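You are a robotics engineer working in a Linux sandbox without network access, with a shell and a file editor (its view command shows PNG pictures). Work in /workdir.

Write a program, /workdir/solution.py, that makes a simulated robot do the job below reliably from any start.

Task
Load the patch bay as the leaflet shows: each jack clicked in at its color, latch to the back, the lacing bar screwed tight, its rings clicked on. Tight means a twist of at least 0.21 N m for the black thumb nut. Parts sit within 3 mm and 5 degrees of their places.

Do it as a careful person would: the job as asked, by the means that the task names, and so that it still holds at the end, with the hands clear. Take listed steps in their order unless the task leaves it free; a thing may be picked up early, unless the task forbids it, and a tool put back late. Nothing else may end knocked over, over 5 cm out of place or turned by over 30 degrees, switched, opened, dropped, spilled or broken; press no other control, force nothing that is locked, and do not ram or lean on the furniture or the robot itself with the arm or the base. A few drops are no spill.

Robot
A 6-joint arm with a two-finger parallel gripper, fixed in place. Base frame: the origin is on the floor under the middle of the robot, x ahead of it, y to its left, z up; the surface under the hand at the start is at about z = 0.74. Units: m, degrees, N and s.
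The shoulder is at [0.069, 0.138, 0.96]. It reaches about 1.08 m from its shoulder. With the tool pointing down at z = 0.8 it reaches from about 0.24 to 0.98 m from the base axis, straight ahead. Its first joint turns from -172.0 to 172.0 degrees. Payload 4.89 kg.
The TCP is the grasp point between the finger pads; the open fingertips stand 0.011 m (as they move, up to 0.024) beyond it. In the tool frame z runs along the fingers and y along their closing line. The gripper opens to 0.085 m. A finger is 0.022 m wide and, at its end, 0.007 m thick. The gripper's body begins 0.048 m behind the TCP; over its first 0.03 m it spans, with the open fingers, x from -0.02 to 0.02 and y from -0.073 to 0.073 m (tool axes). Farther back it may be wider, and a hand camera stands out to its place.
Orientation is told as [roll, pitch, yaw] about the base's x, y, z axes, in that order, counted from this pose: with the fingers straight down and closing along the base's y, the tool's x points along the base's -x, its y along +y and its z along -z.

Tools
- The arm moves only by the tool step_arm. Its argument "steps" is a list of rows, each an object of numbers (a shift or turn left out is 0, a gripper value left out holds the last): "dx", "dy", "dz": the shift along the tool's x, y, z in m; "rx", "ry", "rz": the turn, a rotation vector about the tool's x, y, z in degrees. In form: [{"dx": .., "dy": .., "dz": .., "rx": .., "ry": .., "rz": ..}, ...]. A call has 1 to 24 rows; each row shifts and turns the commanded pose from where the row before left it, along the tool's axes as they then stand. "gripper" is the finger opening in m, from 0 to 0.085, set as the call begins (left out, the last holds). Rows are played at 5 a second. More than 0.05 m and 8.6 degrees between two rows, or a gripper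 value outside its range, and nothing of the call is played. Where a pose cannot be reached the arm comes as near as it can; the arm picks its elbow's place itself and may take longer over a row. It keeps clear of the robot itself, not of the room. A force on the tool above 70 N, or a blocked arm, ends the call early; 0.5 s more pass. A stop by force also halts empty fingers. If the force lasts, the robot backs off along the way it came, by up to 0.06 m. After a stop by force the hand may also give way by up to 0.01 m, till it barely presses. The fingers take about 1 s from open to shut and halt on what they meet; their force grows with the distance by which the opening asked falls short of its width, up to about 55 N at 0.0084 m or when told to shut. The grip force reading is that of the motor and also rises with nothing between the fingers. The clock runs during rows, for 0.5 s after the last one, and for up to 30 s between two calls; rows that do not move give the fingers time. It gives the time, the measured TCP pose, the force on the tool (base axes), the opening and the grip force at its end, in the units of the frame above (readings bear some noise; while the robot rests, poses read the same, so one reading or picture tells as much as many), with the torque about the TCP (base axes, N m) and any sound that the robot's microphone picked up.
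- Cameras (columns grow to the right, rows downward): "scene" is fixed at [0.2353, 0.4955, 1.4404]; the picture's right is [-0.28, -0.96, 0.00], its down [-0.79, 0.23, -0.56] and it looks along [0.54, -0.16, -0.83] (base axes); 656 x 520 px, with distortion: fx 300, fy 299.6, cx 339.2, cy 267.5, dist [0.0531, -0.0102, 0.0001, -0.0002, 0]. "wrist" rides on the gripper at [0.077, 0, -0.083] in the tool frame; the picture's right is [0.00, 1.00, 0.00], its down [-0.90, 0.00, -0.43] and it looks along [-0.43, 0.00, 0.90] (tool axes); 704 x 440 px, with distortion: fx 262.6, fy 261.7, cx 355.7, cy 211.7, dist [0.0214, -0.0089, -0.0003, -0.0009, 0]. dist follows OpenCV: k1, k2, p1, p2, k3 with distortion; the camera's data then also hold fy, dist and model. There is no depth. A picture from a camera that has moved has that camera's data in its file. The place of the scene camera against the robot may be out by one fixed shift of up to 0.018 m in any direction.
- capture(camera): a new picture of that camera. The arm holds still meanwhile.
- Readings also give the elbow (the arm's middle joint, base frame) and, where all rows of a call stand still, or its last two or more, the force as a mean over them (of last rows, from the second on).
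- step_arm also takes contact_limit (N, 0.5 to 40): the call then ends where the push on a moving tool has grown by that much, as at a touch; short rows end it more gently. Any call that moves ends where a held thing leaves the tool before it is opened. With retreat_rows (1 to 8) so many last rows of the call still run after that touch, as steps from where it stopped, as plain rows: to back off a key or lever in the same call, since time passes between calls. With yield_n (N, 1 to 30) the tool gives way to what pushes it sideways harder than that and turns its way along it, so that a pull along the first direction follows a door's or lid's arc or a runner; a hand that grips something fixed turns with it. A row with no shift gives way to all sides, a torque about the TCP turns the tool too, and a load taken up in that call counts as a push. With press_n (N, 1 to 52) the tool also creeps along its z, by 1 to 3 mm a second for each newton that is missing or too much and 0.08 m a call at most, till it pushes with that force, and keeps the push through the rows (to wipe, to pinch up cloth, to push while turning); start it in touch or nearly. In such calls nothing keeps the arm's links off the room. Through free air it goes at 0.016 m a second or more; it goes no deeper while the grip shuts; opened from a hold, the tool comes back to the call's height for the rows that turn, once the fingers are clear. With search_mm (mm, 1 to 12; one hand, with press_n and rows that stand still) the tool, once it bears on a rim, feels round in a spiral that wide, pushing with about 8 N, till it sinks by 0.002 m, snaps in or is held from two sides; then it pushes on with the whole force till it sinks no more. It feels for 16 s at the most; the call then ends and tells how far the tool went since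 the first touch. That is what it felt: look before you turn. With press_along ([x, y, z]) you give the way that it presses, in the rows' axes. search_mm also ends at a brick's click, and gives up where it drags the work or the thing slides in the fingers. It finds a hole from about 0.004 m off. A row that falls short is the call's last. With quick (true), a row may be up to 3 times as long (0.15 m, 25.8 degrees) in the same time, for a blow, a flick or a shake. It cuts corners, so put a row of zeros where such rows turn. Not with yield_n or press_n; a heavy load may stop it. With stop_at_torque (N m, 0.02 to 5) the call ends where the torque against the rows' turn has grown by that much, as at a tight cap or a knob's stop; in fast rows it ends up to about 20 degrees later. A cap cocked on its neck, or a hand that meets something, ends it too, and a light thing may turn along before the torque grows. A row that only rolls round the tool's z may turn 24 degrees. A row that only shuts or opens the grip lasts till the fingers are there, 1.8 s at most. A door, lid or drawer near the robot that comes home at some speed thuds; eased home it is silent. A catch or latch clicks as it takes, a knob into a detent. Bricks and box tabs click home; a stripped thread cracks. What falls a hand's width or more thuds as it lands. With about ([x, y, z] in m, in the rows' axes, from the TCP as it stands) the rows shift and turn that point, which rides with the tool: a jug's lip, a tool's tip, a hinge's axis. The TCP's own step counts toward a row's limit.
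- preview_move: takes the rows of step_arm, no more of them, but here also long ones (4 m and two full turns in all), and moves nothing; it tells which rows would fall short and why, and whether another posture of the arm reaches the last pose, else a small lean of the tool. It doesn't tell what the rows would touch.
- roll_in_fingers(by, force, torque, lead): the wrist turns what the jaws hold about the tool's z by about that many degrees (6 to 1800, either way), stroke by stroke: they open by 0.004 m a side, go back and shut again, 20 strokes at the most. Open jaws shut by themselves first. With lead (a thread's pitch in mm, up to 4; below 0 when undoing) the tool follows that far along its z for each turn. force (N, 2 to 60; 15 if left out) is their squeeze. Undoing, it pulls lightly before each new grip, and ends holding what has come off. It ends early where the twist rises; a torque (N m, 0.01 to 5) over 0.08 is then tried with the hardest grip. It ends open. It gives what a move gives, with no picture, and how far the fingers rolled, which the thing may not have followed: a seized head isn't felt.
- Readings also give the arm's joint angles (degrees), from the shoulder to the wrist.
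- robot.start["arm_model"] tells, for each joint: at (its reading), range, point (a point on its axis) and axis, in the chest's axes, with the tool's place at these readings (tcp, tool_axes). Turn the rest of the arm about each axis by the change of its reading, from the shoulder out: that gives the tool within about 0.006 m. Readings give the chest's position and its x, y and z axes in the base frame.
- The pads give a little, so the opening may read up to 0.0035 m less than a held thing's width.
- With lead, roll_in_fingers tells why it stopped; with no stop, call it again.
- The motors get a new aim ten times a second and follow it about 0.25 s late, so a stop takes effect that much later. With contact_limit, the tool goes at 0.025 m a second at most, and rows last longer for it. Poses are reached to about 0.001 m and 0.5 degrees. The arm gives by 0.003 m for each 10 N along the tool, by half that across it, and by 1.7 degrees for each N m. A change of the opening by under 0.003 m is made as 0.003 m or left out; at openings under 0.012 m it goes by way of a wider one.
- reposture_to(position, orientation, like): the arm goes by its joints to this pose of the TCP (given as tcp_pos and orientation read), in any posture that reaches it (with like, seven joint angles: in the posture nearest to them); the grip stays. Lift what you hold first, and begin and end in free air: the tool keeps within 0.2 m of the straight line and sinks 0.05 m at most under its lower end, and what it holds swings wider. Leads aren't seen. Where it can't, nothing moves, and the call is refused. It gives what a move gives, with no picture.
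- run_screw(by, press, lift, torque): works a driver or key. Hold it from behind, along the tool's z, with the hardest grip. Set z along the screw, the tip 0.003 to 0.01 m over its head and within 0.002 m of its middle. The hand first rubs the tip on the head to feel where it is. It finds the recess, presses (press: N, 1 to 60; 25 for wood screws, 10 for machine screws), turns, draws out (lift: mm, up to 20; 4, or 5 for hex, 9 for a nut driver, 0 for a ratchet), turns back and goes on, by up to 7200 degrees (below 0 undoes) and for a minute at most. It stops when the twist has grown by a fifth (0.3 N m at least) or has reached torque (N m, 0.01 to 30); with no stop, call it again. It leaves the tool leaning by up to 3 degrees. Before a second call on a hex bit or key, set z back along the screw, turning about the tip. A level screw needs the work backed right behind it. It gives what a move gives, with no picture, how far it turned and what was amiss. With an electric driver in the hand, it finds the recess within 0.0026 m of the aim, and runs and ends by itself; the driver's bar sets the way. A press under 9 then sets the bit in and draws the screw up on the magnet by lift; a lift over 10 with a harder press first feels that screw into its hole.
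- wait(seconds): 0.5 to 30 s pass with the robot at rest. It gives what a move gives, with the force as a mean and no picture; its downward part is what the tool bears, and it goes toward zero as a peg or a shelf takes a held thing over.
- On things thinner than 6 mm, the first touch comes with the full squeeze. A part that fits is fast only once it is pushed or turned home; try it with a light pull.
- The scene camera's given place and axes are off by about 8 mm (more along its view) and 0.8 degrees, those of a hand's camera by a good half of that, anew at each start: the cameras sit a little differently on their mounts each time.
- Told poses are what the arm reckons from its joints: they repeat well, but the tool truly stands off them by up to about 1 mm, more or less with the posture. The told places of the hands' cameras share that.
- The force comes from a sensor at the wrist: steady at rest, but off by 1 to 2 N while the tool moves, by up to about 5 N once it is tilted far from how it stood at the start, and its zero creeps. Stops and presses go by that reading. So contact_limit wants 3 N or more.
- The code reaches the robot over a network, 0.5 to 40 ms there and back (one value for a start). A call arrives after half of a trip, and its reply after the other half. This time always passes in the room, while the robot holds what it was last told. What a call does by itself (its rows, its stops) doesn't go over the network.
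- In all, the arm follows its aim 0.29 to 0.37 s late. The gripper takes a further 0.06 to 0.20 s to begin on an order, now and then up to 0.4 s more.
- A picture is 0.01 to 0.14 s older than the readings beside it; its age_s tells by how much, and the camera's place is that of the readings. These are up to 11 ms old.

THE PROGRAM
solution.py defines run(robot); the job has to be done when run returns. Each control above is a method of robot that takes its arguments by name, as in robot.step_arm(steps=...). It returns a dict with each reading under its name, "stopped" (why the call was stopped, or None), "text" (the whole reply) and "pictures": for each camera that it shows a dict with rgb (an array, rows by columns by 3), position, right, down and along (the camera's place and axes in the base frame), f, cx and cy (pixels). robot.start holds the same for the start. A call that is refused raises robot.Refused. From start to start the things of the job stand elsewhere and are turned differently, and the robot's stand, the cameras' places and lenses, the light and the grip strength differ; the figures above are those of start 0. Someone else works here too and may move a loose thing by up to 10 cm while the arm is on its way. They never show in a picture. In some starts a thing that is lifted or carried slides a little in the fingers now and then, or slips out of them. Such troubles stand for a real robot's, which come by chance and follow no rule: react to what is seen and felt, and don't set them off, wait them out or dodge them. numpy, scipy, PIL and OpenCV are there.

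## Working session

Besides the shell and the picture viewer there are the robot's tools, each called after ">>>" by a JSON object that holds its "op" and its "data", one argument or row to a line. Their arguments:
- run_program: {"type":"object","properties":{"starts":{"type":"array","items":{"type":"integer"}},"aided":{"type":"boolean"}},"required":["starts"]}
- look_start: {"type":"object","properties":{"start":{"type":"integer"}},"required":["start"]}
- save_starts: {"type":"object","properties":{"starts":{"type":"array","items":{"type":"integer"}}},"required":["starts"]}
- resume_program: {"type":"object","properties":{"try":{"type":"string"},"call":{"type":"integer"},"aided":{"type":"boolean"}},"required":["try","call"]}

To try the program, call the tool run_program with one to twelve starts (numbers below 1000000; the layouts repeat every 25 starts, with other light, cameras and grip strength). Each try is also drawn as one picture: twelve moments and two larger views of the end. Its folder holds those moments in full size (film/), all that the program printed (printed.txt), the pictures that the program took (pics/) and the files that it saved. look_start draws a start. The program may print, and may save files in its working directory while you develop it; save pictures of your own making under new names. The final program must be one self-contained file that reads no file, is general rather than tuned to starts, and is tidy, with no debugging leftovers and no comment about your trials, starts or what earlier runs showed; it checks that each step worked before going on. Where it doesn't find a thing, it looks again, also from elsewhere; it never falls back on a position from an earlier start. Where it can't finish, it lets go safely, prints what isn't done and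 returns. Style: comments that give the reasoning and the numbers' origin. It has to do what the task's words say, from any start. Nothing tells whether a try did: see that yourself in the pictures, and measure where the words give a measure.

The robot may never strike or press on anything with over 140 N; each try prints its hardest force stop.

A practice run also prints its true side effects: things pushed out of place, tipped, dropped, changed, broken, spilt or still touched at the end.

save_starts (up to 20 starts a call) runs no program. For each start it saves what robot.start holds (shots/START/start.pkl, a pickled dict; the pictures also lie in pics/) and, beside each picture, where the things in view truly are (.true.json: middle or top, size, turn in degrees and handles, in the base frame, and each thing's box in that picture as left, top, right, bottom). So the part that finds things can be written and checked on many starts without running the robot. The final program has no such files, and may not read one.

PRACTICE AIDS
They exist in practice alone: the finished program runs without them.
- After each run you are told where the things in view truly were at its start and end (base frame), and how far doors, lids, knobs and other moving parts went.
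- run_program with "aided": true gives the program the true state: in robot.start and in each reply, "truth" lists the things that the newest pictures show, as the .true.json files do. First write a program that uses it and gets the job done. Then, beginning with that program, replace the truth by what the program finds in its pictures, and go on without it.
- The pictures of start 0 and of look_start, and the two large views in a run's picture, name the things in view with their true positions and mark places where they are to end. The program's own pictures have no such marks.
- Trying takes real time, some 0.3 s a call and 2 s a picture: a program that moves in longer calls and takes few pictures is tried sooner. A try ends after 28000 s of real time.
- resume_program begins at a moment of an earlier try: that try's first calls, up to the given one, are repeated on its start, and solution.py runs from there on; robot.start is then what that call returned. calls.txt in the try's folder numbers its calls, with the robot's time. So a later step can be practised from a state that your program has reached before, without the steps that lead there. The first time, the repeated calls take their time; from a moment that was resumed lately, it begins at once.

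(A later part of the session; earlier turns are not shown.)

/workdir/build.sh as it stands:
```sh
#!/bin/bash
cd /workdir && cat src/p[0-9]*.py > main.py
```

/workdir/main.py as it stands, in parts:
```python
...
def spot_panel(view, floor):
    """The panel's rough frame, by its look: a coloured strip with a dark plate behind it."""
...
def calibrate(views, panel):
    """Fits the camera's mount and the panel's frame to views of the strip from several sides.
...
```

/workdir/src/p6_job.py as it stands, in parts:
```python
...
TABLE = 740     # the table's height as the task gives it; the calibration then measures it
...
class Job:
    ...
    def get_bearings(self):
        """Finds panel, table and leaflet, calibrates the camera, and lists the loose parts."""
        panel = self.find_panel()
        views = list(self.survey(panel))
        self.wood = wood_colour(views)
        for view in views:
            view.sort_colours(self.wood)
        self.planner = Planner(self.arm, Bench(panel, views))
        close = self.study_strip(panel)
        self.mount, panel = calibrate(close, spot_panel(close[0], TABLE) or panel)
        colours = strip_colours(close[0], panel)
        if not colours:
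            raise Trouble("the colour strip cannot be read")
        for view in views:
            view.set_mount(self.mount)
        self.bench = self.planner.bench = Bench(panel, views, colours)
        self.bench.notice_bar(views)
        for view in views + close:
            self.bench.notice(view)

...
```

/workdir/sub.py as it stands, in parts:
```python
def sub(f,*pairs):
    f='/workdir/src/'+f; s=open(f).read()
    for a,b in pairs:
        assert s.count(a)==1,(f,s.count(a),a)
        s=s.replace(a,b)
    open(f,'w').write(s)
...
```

```bash
cd /workdir; cat src/p5*.py
```

```text
# ------------------------------------------------------------------------- what is on the table

# The colour that gives a part away, and the kinds that it may then be. Pale and dark come last,
# as the coloured parts have pale and dark spots of their own. A nut's top can shine palely.
CLUES = [("blue", ["blue"]), ("red", ["red"]), ("green", ["green"]), ("orange", ["ring"]),
         ("pale", ["cream", "spacer", "nut"]), ("yellow", ["yellow"]), ("dark", ["nut"])]
GOOD_MATCH = 0.6    # true parts overlap their outlines by 0.7 to 0.95
BAR_SCORE = 1.6     # of 2 for a band that is all pale with all wood round it


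def patches(view, mask, height):
    """The middles of those patches in a mask that could be parts; it takes them out of the mask."""
    while mask.any():
        depth = cv2.distanceTransform(np.uint8(grown(mask, 1)), cv2.DIST_L2, 3) * mask
        if depth.max() < 3:     # only slivers are left
            return
        centre, pixels = np.array(cv2.minMaxLoc(depth)[3]), np.argwhere(mask)[:, ::-1]
        grain = view.pixel_size(view.on_plane(centre, height))
        for _ in range(3):      # drift to the middle of what lies within a part's size
            near = pixels[np.linalg.norm(pixels - centre, axis=1) < max(27 / grain, 8)]
            centre = near.mean(0)
        mask[near[:, 1], near[:, 0]] = False
        sight = view.camera.origin - view.on_plane(centre, height)
        # From more than 52 degrees off plumb, a standing and a lying part look alike.
        if len(near) * grain ** 2 > 90 and math.hypot(*sight[:2]) < 1.3 * sight[2]:
            yield centre


class Bench:
    """What is known of the table and of the things on it."""

    def __init__(self, panel, views, colours=()):
        self.panel, self.floor, self.colours = panel, panel.origin[2], colours
        self.loose, self.fitted = [], []
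        self.mirages = []       # places at the edge where a table leg has passed for a part
        self.edge = table_edge(views, panel)
        score, leaflet = max((spot_leaflet(view, panel) for view in views), key=lambda f: f[0])
        if score < 2.1:     # of 3 for a sheet that is all white
            raise Trouble("the leaflet does not show")
        # A wall stands along that edge of the table which lies behind the panel.
        angle = cv2.minAreaRect(self.edge)[2]
        axes = turn(UP, panel.yaw + (angle - panel.yaw + 45) % 90 - 45)
        wall = Frame(axes, axes[:, 1] * (self.edge[:, 0] @ axes[:2, 1]).max() + self.floor * UP)
        self.leaflet = leaflet @ LEAFLET[0], LEAFLET[1]
        self.fixtures = [(panel, corners) for corners in (BOARD, PLATE, *STUD_BOXES)] + [
            self.leaflet, (wall, box(1500, (0, 500), (0, 1500)))]

    def inside(self, place):
        """How far inside the table's edge a place lies."""
        return cv2.pointPolygonTest(self.edge, (float(place[0]), float(place[1])), True)

    def lacking(self, name):
        """How many parts of a kind are neither fitted nor on the list; below 0 if too many are."""
        return KINDS[name][2] - sum(part.name == name for part in self.loose + self.fitted)

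    def gaps(self, points, without=None):
        """Each point's distance from the nearest thing, all taken as boxes; below 0 inside one."""
        solids = self.fixtures + [p.solid for p in self.loose + self.fitted if p is not without]
        return np.min([distances(solid, points) for solid in solids], axis=0)

    def off_board(self, points):
        return distances((self.panel, BOARD), points).min()

    def usable(self, view):
        """The pixels in which small parts on the table can be told from everything else."""
        grain = view.pixel_size(view.on_plane((view.size[0] / 2, view.rows / 2), self.floor))
        # What is grey and wider than any part is the floor or the wall.
        wide = cv2.morphologyEx(np.uint8(view.shares["pale"] + view.shares["dark"] > 0.5),
                                cv2.MORPH_OPEN, np.ones((int(42 / grain) | 1,) * 2))
        solids = [(self.panel, STRIP)] + self.fixtures[1:-1] + [p.solid for p in self.fitted] + [
            part.solid for part in self.loose if part.astray or part.name == "bar"]
        return view.clear & ~view.covered([f @ c for f, c in solids]) & (grown(wide, 2) == 0)

    def notice(self, view):
        """Updates the small parts on the table from a view, and gives those that it shows well."""
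        usable, seen = self.usable(view), []
        known = [p for p in self.loose if p.name != "bar" and not p.astray and view.shows(p.middle)]
        areas = {part: view.covered([part.points]) for part in known}
        for part in known:
            others = sum((areas[p] & ~areas[part] for p in known if p is not part), 0) > 0
            outline = Outline(view, part.name, part.middle, usable & np.logical_not(others))
            gain = part.coarseness / view.coarseness(part.middle)
            if outline.bare(part.frame):
                self.loose.remove(part)
            elif gain < 0.8:        # an earlier view has shown it better
                usable &= ~areas[part]
            elif (gain < 1.3 or part.placed) and view.shows(part.points):
                frame = outline.refine(part.frame)
                if part.placed:     # a hidden latch may have given a wrong idea of how it lies
                    fresh = outline.search(part.middle, self.floor)
                    frame = fresh if outline.cost(fresh) < 0.8 * outline.cost(frame) else frame
                if outline.match(frame) > GOOD_MATCH + (-0.1 if part.placed else 0.12):
                    part.frame, part.coarseness = frame, view.coarseness(part.middle)
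                    usable &= ~view.covered([part.points])
                    seen.append(part)
        for colour, names in CLUES:
            names = [n for n in names if sum(p.name == n for p in self.fitted) < KINDS[n][2]]
            left = (view.shares[colour] > 0.5) & usable
            for pixel in patches(view, left, self.floor + 10) if names else ():
                if part := self.identify(view, names, view.on_plane(pixel, self.floor + 10), usable):
                    usable &= ~view.covered([part.points])
                    left &= usable
                    rivals = [p for p in self.loose if p.name != "bar" and not p.astray and (
                        level_distance(p.middle, part.middle) < 16
                        or distances(p.solid, part.middle) < 4)]
                    if all(part.coarseness < 1.25 * p.coarseness for p in rivals):
                        self.loose = [p for p in self.loose if p not in rivals] + [part]
                        seen.append(part)
        return seen

    def identify(self, view, names, place, usable):
        """The part of one of these kinds that best fits the picture near a place, if any does."""
        coarseness, best, least = view.coarseness(place), None, GOOD_MATCH
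        if self.inside(place) < -15 or coarseness > 1 and any(
                level_distance(place, mirage) < 30 for mirage in self.mirages):
            return None
        for name in names:
            outline = Outline(view, name, place, usable)
            part = Part(name, outline.search(place, self.floor), coarseness)
            # Things beyond the edge have the floor on most sides; the hull is 10 mm too small.
            on_table = self.inside(part.middle) > -7 or outline.surrounded(part.frame) > 0.45
            if on_table and outline.match(part.frame) > least and view.shows(part.points) \
                    and self.off_board(part.points) > -1 - 2 * coarseness:
                best, least = part, outline.match(part.frame)
        return best

    def unexplained(self, view, name):
        """The pixels in which no known thing has the colour of this kind of part."""
        colour = KINDS[name][1]
        solids = [p.points for p in self.loose + self.fitted if KINDS[p.name][1] == colour]
        solids += [self.panel @ (CELL + x * X)
                   for x, cell in zip(CELLS, self.colours) if KINDS[cell][1] == colour]
        solids += [self.panel @ PLATE] * (colour == "dark") + [self.leaflet[0] @ self.leaflet[1]]
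        return view.clear & ~view.covered(solids)

    def strays(self, view, name):
        """The pixels at which a part of this kind may be lying on or next to the panel."""
        left = view.shares[KINDS[name][1].replace("pale", "white")] > 0.5
        # Screw heads and studs are under 9 mm wide, and parts at least 15.
        size = 10 / view.pixel_size(view.on_plane((view.size[0] / 2, view.rows / 2), self.floor + 30))
        left = cv2.morphologyEx(np.uint8(left & self.unexplained(view, name)), cv2.MORPH_OPEN,
                                cv2.getStructuringElement(cv2.MORPH_ELLIPSE, (round(size),) * 2))
        return [pixel for pixel in patches(view, left > 0, self.floor + PLATE_TOP)
                if self.off_board(view.on_plane(pixel, self.floor + 12)) < 40]

    def locate(self, name, views):
        """A part on or next to the panel, from two views, which tell how high it lies."""
        heights = self.floor + np.arange(5, 125, 2)
        for pixels in itertools.product(*(self.strays(view, name) for view in views)):
            ends = np.array([[v.on_plane(p, z) for v, p in zip(views, pixels)] for z in heights])
            apart = np.linalg.norm(ends[:, 0] - ends[:, 1], axis=1)
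            if apart.min() > 9:     # the two rays do not meet
                continue
            place = ends[apart.argmin()].mean(0)
            outlines = [Outline(view, name, place, self.unexplained(view, name)) for view in views]
            frames = [one.refine(one.search(place, place[2] - 10), np.eye(3), np.eye(3), [other])
                      for one, other in (outlines, outlines[::-1])]
            frame = min(frames, key=lambda frame: sum(o.cost(frame) for o in outlines))
            note("locate", place.round(), [round(o.match(frame), 2) for o in outlines], (self.panel.inverse() @ (frame @ KINDS[name][0].middle)).round(1), frame.axes[:, 2].round(2))
            if min(outline.match(frame) for outline in outlines) > GOOD_MATCH - 0.1:
                return Part(name, frame, astray=True)
        return None

    def notice_bar(self, views):
        """Sets the bar's rough place from the view that shows it best."""
        self.loose = [part for part in self.loose if part.name != "bar"]
        fits = []
        for view in views:
            plane = Frame(origin=view.on_plane((view.size[0] / 2, view.rows / 2), self.floor))
            _, frame = spot_bar(view, plane, 260, range(0, 180, 3))
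            fits.append(spot_bar(view, frame, 20, np.arange(-2, 2.1, 0.5)))
        score, frame = max(fits, key=lambda fit: fit[0])
        if score > BAR_SCORE:
            self.loose.append(Part("bar", frame))


# ------------------------------------------------------------------------------------ planning

APPROACH = 45       # the last stretch to a grasp is felt; from there the tips clear the tallest part
NEEDS = (3, 1, -2)  # room that a grasp is to have, if it can; the last uses up the hand's margin
CRUISE = 52         # hand and load cross the table this high, over any part that has been moved


@dataclass(eq=False)
class Grasp:
    purpose: str        # "fit" the part, "stand" it up, or just "shift" it to a better place
    pose: np.ndarray
    width: float
    held: Part          # the part in the tool's frame
    tilt: float         # the hand's pitch when it lets go
    drawback: float = 0
    opening: int = 0
    end: np.ndarray = None      # the pose in which it lets go

    @property
    def way(self):
        return [backed(self.pose, distance) for distance in (0, 8, 16, 30, APPROACH)]


class Planner:
    """Finds grasps, free spots and routes that keep clear of what is on the bench."""

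    def __init__(self, arm, bench):
        self.arm, self.bench = arm, bench
        self.failed = []        # poses of grasps that did not work; others are tried before them

    def room(self, poses, opening, load=None, without=None, height=1):
        """The least gap that arm, hand and load keep; -inf if out of reach or below that height."""
        hand = hand_model(round(opening))
        cargo = load.frame @ load.shape.lattice if load else np.zeros((0, 3))
        centres, radii = [], []
        for pose in poses:
            links, tool = self.arm.links(pose), tool_frame(pose)
            if links is None:
                return -math.inf
            centres += [tool @ hand[:, :3], links[:, :3], tool @ cargo]
            radii += [hand[:, 3], links[:, 3], np.full(len(cargo), -2)]     # a load may touch down
        centres, radii = np.vstack(centres), np.concatenate(radii)
        if (centres[:, 2] - radii).min() < self.bench.floor + height:
            return -math.inf
        return (self.bench.gaps(centres, without) - np.maximum(radii, 0)).min()

    def route(self, goal, load):
        """Poses from the hand's to a goal: straight if it is near, else up, across and down."""
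        start, opening = self.arm.pose, self.arm.opening
        need = min(12, self.room([start], opening, load) - 1, self.room([goal], opening, load) - 1)
        if np.linalg.norm((goal - start)[:3]) < 80 and np.linalg.norm((goal - start)[3:]) < 25 \
                and self.room(between([start, goal], 8, 3), opening, load) > max(need, 1):
            return [goal]
        for level in self.bench.floor + np.arange(60, 400, 20):
            for slack in (0, 60, 150):
                # Nothing overhangs, so straight up is safe; the arm may have to draw in, though.
                ends = [self.raised(pose, level, slack) for pose in (start, goal)]
                across = self.arm.swing(*ends)
                climbs = [between([pose, end], 15, 5) for pose, end in zip((start, goal), ends)
                          if level_distance(pose, end) > 1]
                if self.room(between([across[0], *across], 20, 6), opening, load, height=CRUISE) > 14 \
                        and all(self.room(climb, opening, load) > max(need, 3) for climb in climbs):
                    # The arm follows late and would cut the corners, so it dwells in them.
                    up, down = (3 * int(np.abs(end - pose).max() > 1) for pose, end in zip((start, goal), ends))
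                    return across[:1] * up + across[1:-1] + across[-1:] * down + [goal]
        raise Trouble("there is no free way for the hand")

    def raised(self, pose, level, slack):
        """The pose lifted to a level, and moved towards the middle of the arm's reach as needed."""
        radius, azimuth = self.arm.radius(pose), self.arm.azimuth(pose)
        for step in range(slack, slack + 200, 10):
            lifted = self.arm.around(radius + np.clip(600 - radius, -step, step), azimuth,
                                     max(pose[2], level), *pose[3:])
            if not self.arm.lean(lifted) and self.arm.links(lifted) is not None:
                break
        return lifted

    def viewpoint(self, point, distance, yaw, pitch):
        """The pose from which a point shows in the middle of the rows above the fingertips."""
        sight = self.arm.camera + distance * turn(Y, -13) @ UP
        return self.arm.unwound(np.r_[point - tool_axes(yaw, pitch) @ sight, yaw, pitch])

    def grasps(self, part, purpose, thorough=False):
        """The grasps that serve a purpose, whether or not there is room for them."""
        shape, axes, lying = part.shape, part.frame.axes, part.uprightness == 0
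        if purpose != "shift" and (part.astray or (purpose == "fit") != (part.uprightness == 1)):
            return
        across = bearing(np.cross(axes[:, 2], UP) if lying else axes[:, 1])
        # Where room is short, a part is shifted askew or by one end; if astray, also by its top.
        anyhow = purpose == "shift" and (thorough or part.astray)
        step = 15 if anyhow or not (shape.period or lying) else 90 if purpose == "shift" else 180
        pitches = {"fit": (0,), "stand": (45, -45, 37, -37, 53, -53, 32, 58),
                   "shift": (0, 15, -15, 30, -30, 45, -45, 23, 37)}[purpose]
        slides = (0, 0.22, -0.22) if anyhow else (0,)
        lifts = (0, 6, 12) if part.astray else (0,)
        for yaw, pitch, slide, lift in itertools.product(np.arange(0, 360, step) + across + 90,
                                                         pitches[:5 if part.astray else 9], slides, lifts):
            line, tilt = heading(yaw + 90), pitch
            if purpose == "stand":      # a quarter turn about the closing line brings its top up
                tilt -= math.degrees(math.atan2(axes[:, 2] @ heading(yaw), axes[2, 2])) if lying \
                    else math.copysign(90, pitch)
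            length, width, height = np.ptp(part.points @ turn(UP, yaw), axis=0)
            # The fingertips' middle: its lower corner keeps 2 mm off the table, and a tilted
            # hand holds 3 mm short so that the other corner clears the table after the turn.
            rise = lift + max(2 + PAD_HALF * abs(math.sin(math.radians(pitch))),
                              shape.tip * (part.uprightness == 1))
            if abs(tilt) > 60 or width > 50 or lift and rise > height - 6:
                continue
            tips = part.frame @ np.r_[shape.middle[:2], shape.waist]
            tips += line * ((part.middle - tips) @ line)
            tips += (3 * np.sign(pitch) + slide * length) * heading(yaw)
            tips[2] = part.points[:, 2].min() + rise
            pose = self.arm.unwound(backed(np.r_[tips, yaw, pitch], fingertip(width)))
            held = Part(part.name, tool_frame(pose).inverse() @ part.frame, astray=part.astray)
            # In mm of room: 5 degrees of tilt cost 1, as does a camera that hangs low.
            drawback = abs(abs(pitch) - 45 * (purpose == "stand")) / 5 + (pitch < 0) \
                + 12 * abs(slide) + lift / 3 + width / 3 * anyhow
            yield Grasp(purpose, pose, width, held, tilt, drawback)

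    def open_grasps(self, part, purpose, need):
        """Those grasps that have room, each with the widest opening that has; the best first."""
        found = []
        for grasp in self.grasps(part, purpose, thorough=need < 3):
            if self.arm.lean(shifted(grasp.pose, 10 * UP)):
                continue
            for play in (6, 3.5, 2):
                grasp.opening = round(grasp.width + 2 * play)
                room = self.room(grasp.way, grasp.opening, without=part)
                if room >= need:
                    repeats = sum(np.abs(grasp.pose - pose).max() < 6 for pose in self.failed)
                    grasp.drawback += 10 * repeats - min(room, 6) - play \
                        + abs(grasp.pose[3] - self.arm.pose[3]) / 60
                    found.append(grasp)
                if room >= need or room < need - 8:
                    break
        return sorted(found, key=lambda grasp: grasp.drawback)

    def fitting(self, held, goal, yaw):
        """The pose that brings a held part to its goal with room, nearest to a yaw; or None."""
        if held.frame.axes[2, 2] > -0.9:        # it is not upright in a hand that points down
            return None
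        poses, opening = [], np.ptp(held.points[:, 1]) + 7
        for angle in range(0, 360, held.shape.period or 30):
            tool = goal @ Frame(turn(UP, angle)) @ held.frame.inverse()
            pose = self.arm.unwound(np.r_[tool.origin, tool.yaw, 0])
            if self.room([shifted(pose, d * UP) for d in (0, 15, 30, 60)], opening) > 1:
                poses.append(pose)
        return min(poses, key=lambda pose: abs(pose[3] - yaw), default=None)

    def free_spot(self, grasp, goal, part=None):
        """A pose in which to let go on the table, so that the part can be taken further from there."""
        bench, held = self.bench, grasp.held
        spots = bench.panel @ np.array([(x, y, 10) for x in range(-700, 701, 20) for y in range(-400, 301, 20)])
        gaps = bench.gaps(spots, without=part)
        costs = [(level_distance(spot, grasp.pose) + 0.5 * level_distance(spot, goal.origin) - 4 * min(gap, 65), spot)
                 for spot, gap in zip(spots, gaps)
                 if gap > 40 and 420 < self.arm.radius(spot) < 820 and bench.inside(spot) > 60
                 and (grasp.purpose == "stand" or level_distance(spot, grasp.pose) > 60)]
        for _, spot in sorted(costs, key=lambda cost: cost[0])[:300:3]:
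            yaws = self.arm.azimuth(spot) - 10 + np.arange(-150, 151, 30)
            for yaw in sorted(yaws, key=lambda yaw: abs(yaw - grasp.pose[3])):
                axes = tool_axes(yaw, grasp.tilt)
                laid = Part(held.name, resting(held.shape, axes @ held.frame.axes, spot, bench.floor))
                pose = np.r_[laid.frame.origin - axes @ held.frame.origin, yaw, grasp.tilt]
                if self.room([pose, shifted(pose, 40 * UP)], grasp.width + 12, held, part) > 12 \
                        and self.room([backed(pose, APPROACH)], grasp.width + 12, None, part) > 12 \
                        and self.leads_on(laid, part):
                    return pose
        return None

    def leads_on(self, laid, part):
        """Whether a part that is laid down like this can be stood up or fitted next."""
        purpose = "fit" if laid.uprightness == 1 else "stand"
        return any(self.room(grasp.way, grasp.width + 12, without=part) > 8
                   for grasp in self.grasps(laid, purpose) if grasp.pose[4] in (0, 45))

    def plan(self, part, goal, need, purposes=("fit", "stand", "shift")):
        """The grasp that gets a part furthest towards its goal, with the pose that it ends in."""
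        for purpose in purposes:
            for grasp in self.open_grasps(part, purpose, need)[:4]:
                grasp.end = self.fitting(grasp.held, goal, grasp.pose[3]) if purpose == "fit" \
                    else self.free_spot(grasp, goal, part)
                if grasp.end is not None:
                    return grasp
        return None
```

```bash
cd /workdir; cat devrun.py sub.py off.py show.py t14.py t17.py; ls runs/027_start26 | head -30; nproc; free -g
```

```text
import pickle, time, numpy as np, traceback, os, json, resource
import main as M
np.set_printoptions(suppress=True,linewidth=200)
CFG=json.load(open('/workdir/cfg.json'))
CFG.update(CFG.get('per',{}).get(os.getcwd().split('start')[-1],{}))
class Rob:
    def __init__(s,r): s.r=r; s.start=r.start; s.Refused=r.Refused; s.n=0; s.last=r.start
    def __getattr__(s,k):
        f=getattr(s.r,k)
        def g(**kw):
            r=f(**kw); s.n+=1; s.last=r
            if k!='capture':
                LOG.write(f"   #{s.n} {k} {len(kw.get('steps',[]))} { {a:b for a,b in kw.items() if a!='steps'} } t={r['time']} {r['tcp_pos']} {r['orientation']} F={r['force']} w={r['width']} {r['stopped'] or ''} {r.get('heard') or ''}\n"); LOG.flush()
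            return r
        return g
LOG=open('log.txt','w')
def run(robot):
    r=Rob(robot); t=time.time()
    def note(*a):
        print(f'[{r.n}]',*a,file=LOG); LOG.flush()
    M.note=note
    M.print=lambda *a:(note('!!',*a),CFG.get('quiet') or print(f'[{r.n}]',*[str(x)[:90] for x in a]))
    def picture(job):
        rep=job.robot.capture(camera='wrist'); p=rep['pictures']['wrist']
        pickle.dump((p,job.arm.measured,job.arm.width,job.held,job.bench and job.bench.loose,rep.get('truth'),job.bench and job.bench.fitted),open('V%04d.pkl'%r.n,'wb'))
        v=M.View(p,job.arm.measured,job.arm.width,job.mount)
        if job.wood is None: job.wood=M.wood_colour([v])
        v.sort_colours(job.wood); return v
    M.Job.picture=picture
    drops={}
    def hover(job):
        d=drops.pop('now',None)
        if d is not None:      # practice only: let the part fall from a chosen place over the panel
            a=job.arm; P=job.bench.panel
            a.move(M.shifted(a.pose,(0,0,d[2]))); a.move(M.shifted(a.pose,P.axes@(d[0],d[1],0))+(0,0,0,d[3],0),settle=3)
            note('forced drop',job.held.name,(P.inverse()@a.pose[:3]).round()); a.grip(a.width+10); a.grip(0); raise M.Trouble('forced drop')
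    M.hover=hover
    job=M.Job(r)
    try:
        k0=0
        if CFG.get('resume'):
            d=pickle.load(open(CFG['resume'],'rb')); k0=d['k']; r.n=d['n']
            job.mount,job.wood,job.bench=d['s'][:3]; job.arm.__dict__.update(d['arm']); job.planner=M.Planner(job.arm,job.bench)
        else: job.persist('bearings',job.get_bearings)
        b=job.bench
        note('bearings',b.panel.origin.round(1),round(b.panel.yaw,2),job.mount.origin.round(1),''.join(c[0] for c in b.colours),{k:-b.lacking(k) for k in M.KINDS if b.lacking(k)})
        rng=np.random.default_rng(int(abs(job.mount.origin[0])*1000)+CFG.get('seed',0))
        for k,step in enumerate(job.steps()):
            if k<k0: continue
            pickle.dump(dict(k=k,n=r.n,s=(job.mount,job.wood,job.bench),arm={a:b for a,b in job.arm.__dict__.items() if a!='robot'}),open('K%02d_%d.pkl'%(k,r.n),'wb'))
            if k>=CFG.get('stop',99): break
            if str(k) in CFG.get('drop',{}): drops['now']=CFG['drop'][str(k)]
            elif k in CFG.get('random',[]): drops['now']=[rng.uniform(-30,30),rng.uniform(-35,25),rng.uniform(18,30),rng.uniform(-15,15)] if rng.random()<0.75 else [0,0,0,0]
            note('== step',k,step[2],'t',job.arm.reply['time'],'real',round(time.time()-t))
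            job.install(*step)
        job.withdraw()
        print('done',r.n,round(time.time()-t),resource.getrusage(resource.RUSAGE_SELF).ru_maxrss//1024,'MB')
    except Exception: print(traceback.format_exc()[-250:]); traceback.print_exc(file=LOG); LOG.flush()
def sub(f,*pairs):
    f='/workdir/src/'+f; s=open(f).read()
    for a,b in pairs:
        assert s.count(a)==1,(f,s.count(a),a)
        s=s.replace(a,b)
    open(f,'w').write(s)
def swap(f,a,b,new):
    f='/workdir/src/'+f; s=open(f).read(); i=s.index(a); j=s.index(b,i) if b else len(s)
    open(f,'w').write(s[:i]+new+s[j:])
import pickle, numpy as np, cv2, glob, json
import main as M
from main import *
from mont import mont
def he0():
    h=np.load('/workdir/he0.npy'); return Frame(cv2.Rodrigues(h[:3])[0],1000*h[3:])
def tool_of(r): return Frame(Rotation.from_euler("xyz", r["orientation"], degrees=True).as_matrix()@tool_axes(0,0),1000*np.array(r['tcp_pos']))
def oldview(f,mount=None):
    r=pickle.load(open(f,'rb')); q=r.get('prev',r)
    return View(r['pictures']['wrist'],tool_of(q),1000*q['width'],mount or Frame())
COL={'red':(0,0,255),'orange':(0,140,255),'yellow':(0,255,255),'green':(0,200,0),'blue':(255,60,0),'pale':(255,255,255),'dark':(200,0,200)}
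def cls(v):
    im=sum(v.shares[k][...,None]*np.float32(c) for k,c in COL.items()); im=im.clip(0,255); im[~v.clear]*=0.5
    return im.astype('u1')
def bgr(v): return np.ascontiguousarray(v.rgb[...,::-1].clip(0,255).astype('u1'))
def loadV(f,mount=None,wood=None):
    p,t,w=pickle.load(open(f,'rb'))[:3]; v=View(p,t,w,mount or Frame()); v.name=f[-9:-4]
    if wood is not None: v.sort_colours(wood)
    return v
def draw(im,v,part,col=(255,255,255),sc=1,off=(0,0)):
    for pc in part.shape.pieces:
        h=cv2.convexHull(np.int32(((v.project(part.frame@pc)-off+0.5)*sc-0.5)*16)); cv2.polylines(im,[h],True,col,1,cv2.LINE_AA,4)
def truth(s):
    T={}
    for f in glob.glob(f'/workdir/shots/{s}/**/*.true.json',recursive=True):
        for t in json.load(open(f))['things']: T[(t['name'],tuple(t['centre']))]=t
    return list(T.values())
def kind(n): return next((k for k in ('nut','ring','spacer','cream','blue','red','green','yellow','bar') if k in n),None)
def bearings(run,nclose=10):
    V=[loadV(f) for f in sorted(glob.glob(run+'/V*.pkl'))]
    n=next(i for i,v in enumerate(V) if v.tool.origin[2]<1080)
    views=V[n-10:n]; close=V[n:n+nclose]; wood=wood_colour(views)
    for v in V[:n+nclose]: v.sort_colours(wood)
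    panel=spot_panel(V[n-11],740)
    miss=0; mount,panel=calibrate(close,spot_panel(close[0],740) or panel)
    for v in views: v.set_mount(mount)
    b=Bench(panel,views,strip_colours(close[0],panel)); b.notice_bar(views)
    return b,views,close,mount,wood,miss
# show.py run n n n ... : views with what the bench knew at the time (white), held part (magenta)
import sys
from off import *
def state(run):
    d=pickle.load(open(sorted(glob.glob(run+'/K*.pkl'))[0],'rb')); return d['s']
def show(run,ns,out='v/a.png',cols=2,sc=1.0,both=False,crop=None):
    mount,wood,bench=state(run)[:3]; ims=[]
    for n in ns:
        f=run+'/V%04d.pkl'%n; v=loadV(f,mount,wood); d=pickle.load(open(f,'rb')); im=bgr(v)
        for p in d[4] or []:
            if v.shows(p.middle): draw(im,v,p)
        if d[3]: draw(im,v,Part(d[3].name,d[1]@d[3].frame),(255,0,255))
        cv2.putText(im,str(n),(3,14),0,0.5,(0,255,255),1)
        for i in [im]+[cls(v)]*both: ims.append(i if crop is None else i[crop[1]:crop[3],crop[0]:crop[2]])
    cv2.imwrite(out,mont(ims,cols,sc))
if __name__=='__main__':
    a=[x for x in sys.argv[2:] if x[0]!='-']
    show('runs/'+sys.argv[1],[int(x) for x in a],both='-c' in sys.argv)
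from off import *
class R: pass
def job_from(K):
    d=pickle.load(open(K,'rb')); mount,wood,b=d['s']
    arm=Arm.__new__(Arm); arm.__dict__.update(d['arm'])
    return arm,b,Planner(arm,b),mount,wood
if __name__=='__main__':
  arm,b,pl,mount,wood=job_from(glob.glob('runs/025_start15/K12*')[0])
  print(b.panel.origin,b.panel.yaw,b.leaflet[0].origin,b.leaflet[0].yaw)
  goal=b.panel@Frame(origin=(-168,STUD_Y,PLATE_TOP)); print(goal.origin,arm.radius(goal.origin))
  for p in b.loose: print(p.name,p.middle.round())
  for yaw in range(-180,180,30):
    pose=arm.unwound(np.r_[goal.origin+(20+23.4)*UP,yaw,0])
    print(yaw,[round(pl.room([shifted(pose,d*UP)],22),1) for d in (0,15,30,60)])
from off import *
from show import state
import sys
def crops(items,name,out='v/a.png',sc=5,cols=6):
  ims=[]
  for run,n in items:
    run='runs/'+run; mount,wood,bench=state(run)[:3]; f=run+'/V%04d.pkl'%n; d=pickle.load(open(f,'rb')); v=loadV(f,mount,wood)
    p=min((p for p in d[4] if p.name==name and v.shows(p.middle)),key=lambda p:v.coarseness(p.middle))
    o=Outline(v,p.name,p.middle,v.clear); p=Part(name,o.search(p.middle,bench.floor))
    c=np.int32(v.project(p.middle))-38; c=np.maximum(c,0)
    for im,dr in((bgr(v),0),(bgr(v),1),(cls(v),1)):
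        im=cv2.resize(im[c[1]:c[1]+76,c[0]:c[0]+76],(76*3,76*3),interpolation=cv2.INTER_CUBIC)
        if dr: draw(im,v,p,(0,160,0),3,c)
        cv2.putText(im,f'{n} {o.match(p.frame):.2f}',(3,14),0,0.5,(255,0,0),1); ims.append(im)
  cv2.imwrite(out,mont(ims,cols,1))
if __name__=='__main__':
  crops([('025_start14',221),('025_start16',289),('025_start17',270),('025_start13',222),('025_start17',224),('025_start16',269),('025_start17',234),('025_start16',279)],'cream')
K00_42.pkl
K01_76.pkl
K02_109.pkl
K03_142.pkl
K04_176.pkl
K05_199.pkl
K06_284.pkl
K07_308.pkl
K08_341.pkl
K09_364.pkl
K10_453.pkl
K11_486.pkl
K12_515.pkl
K13_565.pkl
V0002.pkl
V0004.pkl
V0006.pkl
V0008.pkl
V0010.pkl
V0012.pkl
V0014.pkl
V0016.pkl
V0018.pkl
V0020.pkl
V0022.pkl
V0024.pkl
V0026.pkl
V0028.pkl
V0030.pkl
V0032.pkl
2
               total        used        free      shared  buff/cache   available
Mem:               3           0           3           0           0           3
Swap:              0           0           0
```

```bash
cd /workdir; echo '{}' > cfg.json; python - <<'E'
from sub import *
sub('p6_job.py',("""        self.mount, panel = calibrate(close, spot_panel(close[0], TABLE) or panel)
""","""        for _ in range(2):      # the second round starts from the true height and mount
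            self.mount, panel = calibrate(close, spot_panel(close[0], panel.origin[2]) or panel)
"""))
E
./build.sh; grep -n "== step 12" -A400 runs/027_start26/log.txt | cut -c1-260 | grep -v "^[0-9]*-   #" | head -60; ls runs/027_start26 | grep -v ^V
```

```text
576:[515] == step 12 spacer t 1124.6 real 1022
582-[521] pick spacer fit [633.8 110.  783.9 135.    0. ] 27 width 14.5 [-0.1 -0.  -0.4]
587-[525] forced drop spacer [-187.   45.  182.]
590-[527] !! spacer 1 of 2: forced drop; trying again
598-[535] pick spacer fit [528.9 620.3 784.  120.    0. ] 27 width 14.5 [ 0.2 -0.  -0.2]
602-[538] touch 22.7 [-167.9   50.2   97.9]
606-[541] slide 22.2 [-167.3   49.3   97.4]
610-[544] slide 22.3 [-168.2   50.2   97.5]
614-[547] slide 22.3 [-167.5   50.2   97.5]
615-[547] !! spacer 1 of 2: the part does not go down over the stud; trying again
620-[552] put [517.9 305.7 783.9 113.7  -0.6] -0.4
627-[559] pick spacer fit [518.8 305.3 784.  180.    0. ] 27 width 14.9 [ 0.1 -0.   0.4]
632-[563] touch -0.1 [-168.    50.3   75.7]
635-[565] == step 13 spacer t 1250.0 real 1163
651-[591] sought spacer 0
658-[603] locate [543. 457. 782.] [0.75, 0.74] [-191.    37.    38.2] [0.75 0.53 0.4 ]
659-[603] sought spacer 0
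664-[607] pick spacer shift [529.8 458.3 788.7 139.9  15. ] 56 width 56.1 [-0.2  0.   1.1]
666-[608] !! spacer 2 of 2: the move ended early (stopped in row 3: the force on the tool passed its limit at 79 N (the readings are from after the stop); the commanded pose is now the measured one); trying again
669-[610] !! spacer 2 of 2: the move ended early (stopped in row 3: the force on the tool passed its limit at 95 N (the readings are from after the stop); the commanded pose is now the measured one); trying again
672-[612] !! spacer 2 of 2: the move ended early (stopped in row 3: the force on the tool passed its limit at 79 N (the readings are from after the stop); the commanded pose is now the measured one); trying again
675-[614] !! spacer 2 of 2: the move ended early (stopped in row 3: the force on the tool passed its limit at 104 N (the readings are from after the stop); the commanded pose is now the measured one); trying again
678-[616] !! spacer 2 of 2: the move ended early (stopped in row 3: the force on the tool passed its limit at 77 N (the readings are from after the stop); the commanded pose is now the measured one); trying again
680-[617] !! spacer 2 of 2: row 1 steps farther than a row can; nothing moved; trying again
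682-[618] !! spacer 2 of 2: row 1 steps farther than a row can; nothing moved; trying again
684-[619] !! spacer 2 of 2: row 1 steps farther than a row can; nothing moved; trying again
685-Traceback (most recent call last):
686-  File "/workdir/devrun.py", line 55, in run
687-    job.install(*step)
688-    ~~~~~~~~~~~^^^^^^^
689-  File "/workdir/main.py", line 1711, in install
690-    self.persist(title, method, name, goal, entry)
691-    ~~~~~~~~~~~~^^^^^^^^^^^^^^^^^^^^^^^^^^^^^^^^^^
692-  File "/workdir/main.py", line 1692, in persist
693-    raise Missing("it failed eight times")
694-main.Missing: it failed eight times
K00_42.pkl
K01_76.pkl
K02_109.pkl
K03_142.pkl
K04_176.pkl
K05_199.pkl
K06_284.pkl
K07_308.pkl
K08_341.pkl
K09_364.pkl
K10_453.pkl
K11_486.pkl
K12_515.pkl
K13_565.pkl
calls.txt
log.txt
printed.txt
solution.py
```

```bash
cd /workdir; for s in 28 29 30 36 37; do echo == $s; grep -n "== step 12" -A3000 runs/027_start$s/log.txt | grep -v "^[0-9]*-   #" | cut -c1-200 | head -42; ls runs/027_start$s/V* | wc -l; done
```

```text
== 28
419:[384] == step 12 spacer t 835.6 real 774
425-[390] pick spacer fit [471.   18.4 784.1  90.    0. ] 27 width 14.5 [ 0.   0.  -0.4]
430-[394] forced drop spacer [-183.   26.  178.]
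433-[396] !! spacer 1 of 2: forced drop; trying again
437-[400] sought spacer 0
443-[406] pick spacer shift [557.2 552.8 764.1  52.4   0. ] 54 width 41.9 [0.1 0.  0.2]
446-[408] put [531.8 479.5 764.1   5.5   0. ] 0.4
454-[416] pick spacer stand [534.8 459.9 767.  -84.2  45. ] 27 width 13.9 [-0.3 -0.  -0.7]
457-[418] put [530.5 478.2 781.2 -85.8 -45.2] -0.6
464-[425] pick spacer fit [532.  457.4 784.1 -85.7   0. ] 27 width 13.5 [-0.2 -0.  -0.5]
469-[429] touch 0.2 [-167.8   50.1   75.1]
472-[431] == step 13 spacer t 926.2 real 857
478-[437] pick spacer shift [722.6 732.3 782.2 -90.   23. ] 27 width 14.5 [-0.5  0.   0.1]
481-[439] put [553.6 547.5 782.2 -81.3  23. ] 0.3
488-[446] pick spacer fit [551.4 559.6 784.1 -81.6   0. ] 27 width 14.5 [-0.1 -0.  -0.2]
493-[450] forced drop spacer [168.  50. 154.]
496-[452] !! spacer 2 of 2: forced drop; trying again
503-[462] locate [661. 131. 802.] [0.55, 0.75] [176.2  45.   57.6] [0.42 0.9  0.06]
504-[462] sought spacer 0
509-[466] pick spacer shift [657.1 123.4 815.   65.    0. ] 27 width 14.9 [-0.   0.  -0.1]
512-[468] put [632.2  19.5 766.1  -8.    0. ] 16.6
521-[479] pick spacer fit [642.2  17.7 784.1 -15.    0. ] 27 width 14.9 [-0.2 -0.   0.1]
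526-[483] touch -0.1 [167.9  50.   75.4]
529-[485] == step 14 bar t 1026.4 real 950
535-[491] pick bar fit [749.3 343.9 766.1  88.7   0. ] 27 width 15.2 [ 0.4  0.  -0.2]
540-[495] forced drop bar [  5.  60. 151.]
543-[497] !! bar 1 of 1: forced drop; trying again
559-[524] sought bar 0
564-[532] sought bar 0
569-[540] sought bar 0
574-[548] sought bar 0
579-[556] sought bar 0
584-[564] sought bar 0
589-[572] sought bar 0
594-[580] sought bar 0
598-[586] !! bar 1 of 1: the part could not be brought into the right grip; trying again
614-[613] sought bar 0
632-[645] sought bar 0
650-[677] sought bar 0
668-[709] sought bar 0
686-[741] sought bar 0
704-[773] sought bar 0
90
== 29
393:[364] == step 12 spacer t 782.0 real 726
399-[370] pick spacer fit [734.3 -62.3 784.4  90.    0. ] 27 width 14.3 [ 0.   0.  -0.3]
404-[374] forced drop spacer [-197.   68.  180.]
407-[376] !! spacer 1 of 2: forced drop; trying again
411-[380] sought spacer 0
417-[386] pick spacer shift [802.5 470.7 766.4  15.5   0. ] 27 width 14.0 [-0.3 -0.   0.3]
420-[388] put [661.8 530.1 766.4 121.4   0. ] 0.4
427-[395] pick spacer stand [650.5 548.4 767.3 120.9  45. ] 27 width 14.0 [0.6 0.  0.2]
430-[397] put [658.7 541.7 781.5 153.4 -45. ] 0.4
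437-[404] pick spacer fit [640.3 550.5 784.4 153.6   0. ] 27 width 14.0 [ 0.1 -0.   0. ]
442-[408] touch 0.0 [-167.7   50.6   75.4]
445-[410] == step 13 spacer t 873.6 real 809
451-[416] pick spacer fit [728.4 606.  784.4 150.    0. ] 27 width 14.7 [0.2 0.  0.4]
454-[418] !! spacer 2 of 2: the move ended early (stopped in row 12: the held thing left the tool; the commanded pose is now the measured one); trying again
459-[423] sought spacer 0
465-[429] pick spacer fit [762.  378.9 784.4 150.    0. ] 27 width 14.0 [-0.4  0.   0.1]
470-[433] forced drop spacer [168.  50. 155.]
473-[435] !! spacer 2 of 2: forced drop; trying again
481-[446] locate [711.  82. 798.] [0.62, 0.74] [175.2  45.8  55.3] [0.34 0.88 0.32]
482-[446] sought spacer 0
487-[450] pick spacer shift [707.7  74.9 807.9  69.    0. ] 27 width 14.7 [-0.1  0.  -0.2]
490-[452] put [741.9 -29.9 766.3  47.5   0. ] 9.5
499-[462] pick spacer fit [ 746.9  -23.5  784.4 -165.     0. ] 27 width 14.3 [ 0.3 -0.   0. ]
502-[464] !! spacer 2 of 2: the move ended early (stopped in row 4: the held thing left the tool; the commanded pose is now the measured one); trying again
507-[469] sought spacer 0
513-[475] pick spacer stand [750.9 -10.2 768.3  15.3  37. ] 27 width 14.0 [ 0.4 -0.  -0.1]
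516-[477] put [728.5 -44.5 779.   47.5 -53. ] -0.7
523-[484] pick spacer fit [743.  -28.9 784.4 122.2   0. ] 27 width 14.7 [0.1 0.  0. ]
528-[488] touch 0.1 [168.   49.8  75.5]
531-[490] == step 14 bar t 1044.6 real 959
538-[497] pick bar fit [793.9 191.4 766.4 -88.9   0. ] 27 width 14.7 [-0.1 -0.   0.2]
543-[501] forced drop bar [ -0.  68. 147.]
546-[503] !! bar 1 of 1: forced drop; trying again
588-[578] sought bar 1
625-[647] sought bar 1
626-Traceback (most recent call last):
627-  File "/workdir/devrun.py", line 55, in run
628-    job.install(*step)
629-    ~~~~~~~~~~~^^^^^^^
630-  File "/workdir/main.py", line 1711, in install
631-    self.persist(title, method, name, goal, entry)
632-    ~~~~~~~~~~~~^^^^^^^^^^^^^^^^^^^^^^^^^^^^^^^^^^
23
== 30
436:[399] == step 12 spacer t 891.6 real 842
442-[405] pick spacer fit [594.3 539.6 784.2 -39.7   0. ] 27 width 14.8 [ 0.5 -0.  -0. ]
447-[409] forced drop spacer [-168.   50.  154.]
450-[411] !! spacer 1 of 2: forced drop; trying again
457-[421] locate [241. 764. 808.] [0.73, 0.5] [-178.7   43.2   63.1] [ 0.92 -0.29  0.26]
461-[427] locate [242. 764. 806.] [0.76, 0.57] [-177.8   45.6   61.1] [ 0.89 -0.43  0.13]
462-[427] sought spacer 0
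467-[431] pick spacer shift [232.2 767.6 817.2 -25.6   0. ] 27 width 14.0 [0.3 0.  0.2]
470-[433] put [141.9 680.3 766.2 -46.9   0. ] 19.0
479-[444] pick spacer fit [149.3 673.  784.2 -45.    0. ] 27 width 14.0 [0.3 0.  0.8]
484-[448] touch -0.1 [-168.2   50.7   76.1]
487-[450] == step 13 spacer t 982.3 real 928
493-[456] pick spacer fit [274.3 504.5 784.2 -60.    0. ] 27 width 14.8 [-0.4 -0.  -0. ]
498-[460] forced drop spacer [187.  66. 184.]
501-[462] !! spacer 2 of 2: forced drop; trying again
505-[466] sought spacer 0
511-[472] pick spacer shift [614.9 446.3 764.3 -87.    0. ] 54 width 42.0 [ 0.6 -0.   0. ]
514-[474] put [552.3 440.2 764.3 -88.2   0. ] 0.3
522-[482] pick spacer stand [571.3 441.1 767.2   1.2  45. ] 27 width 14.0 [ 0.5  0.  -0. ]
525-[484] put [550.4 444.5 781.4  31.9 -45. ] -0.2
532-[491] pick spacer fit [567.3 454.7 784.2  32.1   0. ] 27 width 14.0 [ 0.  -0.   0.3]
537-[495] touch 0.2 [167.8  49.6  75.9]
540-[497] == step 14 bar t 1068.7 real 1008
546-[503] pick bar fit [401.1 713.4 766.2 135.8   0. ] 27 width 14.8 [0.1 0.  0.1]
551-[507] forced drop bar [-10.  76. 161.]
554-[509] !! bar 1 of 1: forced drop; trying again
565-[527] sought bar 0
570-[535] sought bar 0
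575-[543] sought bar 0
580-[551] sought bar 0
585-[559] sought bar 0
590-[567] sought bar 0
595-[575] sought bar 0
600-[583] sought bar 0
604-[589] !! bar 1 of 1: the part could not be brought into the right grip; trying again
615-[608] sought bar 0
629-[633] sought bar 0
643-[658] sought bar 0
657-[683] sought bar 0
671-[708] sought bar 0
685-[733] sought bar 0
699-[758] sought bar 0
479
== 36
397:[362] == step 12 spacer t 758.9 real 701
403-[368] pick spacer fit [801.6  57.  784.  -90.    0. ] 27 width 14.4 [ 0.5 -0.  -0.1]
408-[372] forced drop spacer [-168.   50.  154.]
411-[374] !! spacer 1 of 2: forced drop; trying again
419-[385] locate [763. 515. 796.] [0.67, 0.7] [-166.7   48.7   56.5] [ 0.38 -0.9  -0.22]
420-[385] sought spacer 0
425-[389] pick spacer shift [761.3 516.3 810.5 112.9   0. ] 27 width 14.8 [ 0.1 -0.   0. ]
428-[391] put [632.6 509.6 766.   91.7   0. ] 12.5
437-[402] pick spacer fit [675.4 594.1 784.   90.    0. ] 27 width 14.8 [-0.2 -0.  -0.2]
442-[406] touch 0.2 [-167.7   50.    75.4]
445-[408] == step 13 spacer t 847.7 real 777
451-[414] pick spacer fit [633.4 510.  784.   90.    0. ] 27 width 14.8 [ 0.2  0.  -0.1]
456-[418] forced drop spacer [176.  55. 173.]
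459-[420] !! spacer 2 of 2: forced drop; trying again
463-[424] sought spacer 0
469-[430] pick spacer stand [704.4  72.7 767.9 100.3 -37. ] 27 width 14.0 [0.8 0.  0.1]
472-[432] put [664.   87.3 778.6 116.5  53. ] -0.6
479-[439] pick spacer fit [673.6  67.4 784.  116.3   0. ] 27 width 14.0 [ 0.3  0.  -0.1]
484-[443] touch 0.0 [167.5  50.   75.3]
487-[445] == step 14 bar t 915.4 real 839
493-[451] pick bar fit [855.1 441.5 766.   96.8   0. ] 27 width 14.8 [-0.1 -0.   0.5]
498-[455] forced drop bar [ 10. 120. 162.]
501-[457] !! bar 1 of 1: forced drop; trying again
505-[461] sought bar 0
511-[467] pick bar fit [833.5 340.2 766.   95.    0. ] 27 width 14.8 [-0.1  0.   0.2]
515-[470] touch 0.1 [-0.  50.1 99.7]
518-[472] == step 15 nut t 965.8 real 880
524-[478] pick nut fit [923.9 231.2 768.6  90.    0. ] 38 width 26.0 [ 0.  -0.   0.2]
529-[482] forced drop nut [-196.   58.  159.]
532-[484] !! nut 1 of 2: forced drop; trying again
549-[513] sought nut 0
555-[519] pick nut shift [594.8 779.2 767.8 180.   15. ] 38 width 26.4 [-1.1  0.   0.6]
558-[521] put [543.9 647.5 767.8 192.8  15. ] 0.7
565-[528] pick nut fit [553.4 649.1 768.5 193.    0. ] 38 width 26.0 [-0.2 -0.   0.2]
569-[531] touch 10.9 [-168.1   50.2  124. ]
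572-[533] caught 4.5
580-[540] stroke False 5.3 4.7 [-6.4, 3.4, 3.2] [-0.01, -0.21, 0.04]
586-[545] stroke False 4.4 4.6 [-2.0, 4.7, 2.0] [0.14, -0.24, 0.05]
592-[550] stroke False 3.6 3.7 [-0.8, 3.0, 1.4] [0.3, -0.09, 0.05]
598-[555] stroke False 2.8 2.6 [-1.8, 3.2, 1.7] [0.12, -0.21, 0.05]
604-[560] stroke False 1.9 2.3 [-2.4, 4.2, 2.4] [0.13, -0.24, 0.05]
610-[565] stroke False 1.1 0.9 [0.0, 4.0, 2.5] [0.09, 0.07, 0.05]
110
== 37
396:[364] == step 12 spacer t 767.9 real 718
402-[370] pick spacer fit [647.7 375.2 784.1 135.    0. ] 27 width 15.0 [-0.2 -0.   0.2]
407-[374] forced drop spacer [-168.   50.  155.]
410-[376] !! spacer 1 of 2: forced drop; trying again
418-[388] locate [173. 835. 802.] [0.73, 0.73] [-168.    48.2   58.7] [ 0.72 -0.68  0.14]
419-[388] sought spacer 0
424-[392] pick spacer shift [171.7 833.5 814.5 136.4   0. ] 27 width 15.0 [-0.  -0.  -0.1]
427-[394] put [ 86.6 737.3 766.1 137.9   0. ] 16.6
436-[405] pick spacer fit [ 14.4 728.4 784.1 135.    0. ] 27 width 15.0 [-0.1  0.  -0.2]
441-[409] touch 0.2 [-167.6   50.3   75.4]
444-[411] == step 13 spacer t 855.5 real 796
451-[419] pick spacer fit [ 85.8 737.4 784.1 150.    0. ] 27 width 14.3 [-0.2  0.   0.1]
456-[423] forced drop spacer [194.  18. 183.]
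459-[425] !! spacer 2 of 2: forced drop; trying again
463-[429] sought spacer 0
469-[435] pick spacer shift [368.  472.3 764.1 150.3   0. ] 54 width 42.2 [ 0.2 -0.  -0.3]
472-[437] put [425.5 453.9 764.1 131.2   0. ] -0.4
480-[445] pick spacer stand [439.7 466.7 767.   41.3  45. ] 27 width 13.9 [0.4 0.  0.5]
483-[447] put [425.5 455.7 781.2  40.9 -45.1] -1.2
490-[454] pick spacer fit [440.3 468.9 784.1  41.1   0. ] 27 width 13.6 [-0.3 -0.  -0.3]
495-[458] touch 0.3 [168.4  50.4  75.4]
498-[460] == step 14 bar t 942.8 real 879
504-[466] pick bar fit [404.2 769.5 766.1 -31.7   0. ] 27 width 15.0 [ 0.7  0.  -0.1]
506-[467] !! bar 1 of 1: the move ended early (stopped in row 3: the held thing left the tool; the commanded pose is now the measured one); trying again
511-[472] sought bar 0
517-[478] pick bar fit [404.4 769.4 766.1 148.    0. ] 27 width 15.0 [-0.3  0.  -0.5]
522-[482] forced drop bar [  0.  35. 146.]
525-[484] !! bar 1 of 1: forced drop; trying again
534-[497] sought bar 0
543-[513] sought bar 0
552-[529] sought bar 0
561-[545] sought bar 0
570-[561] sought bar 0
579-[577] sought bar 0
588-[593] sought bar 0
597-[609] sought bar 0
601-[615] !! bar 1 of 1: the part could not be brought into the right grip; trying again
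605-[619] !! bar 1 of 1: the move ended early (it fell short); trying again
607-[621] sought bar 0
615-[634] sought bar 0
624-[650] sought bar 0
633-[666] sought bar 0
140
```

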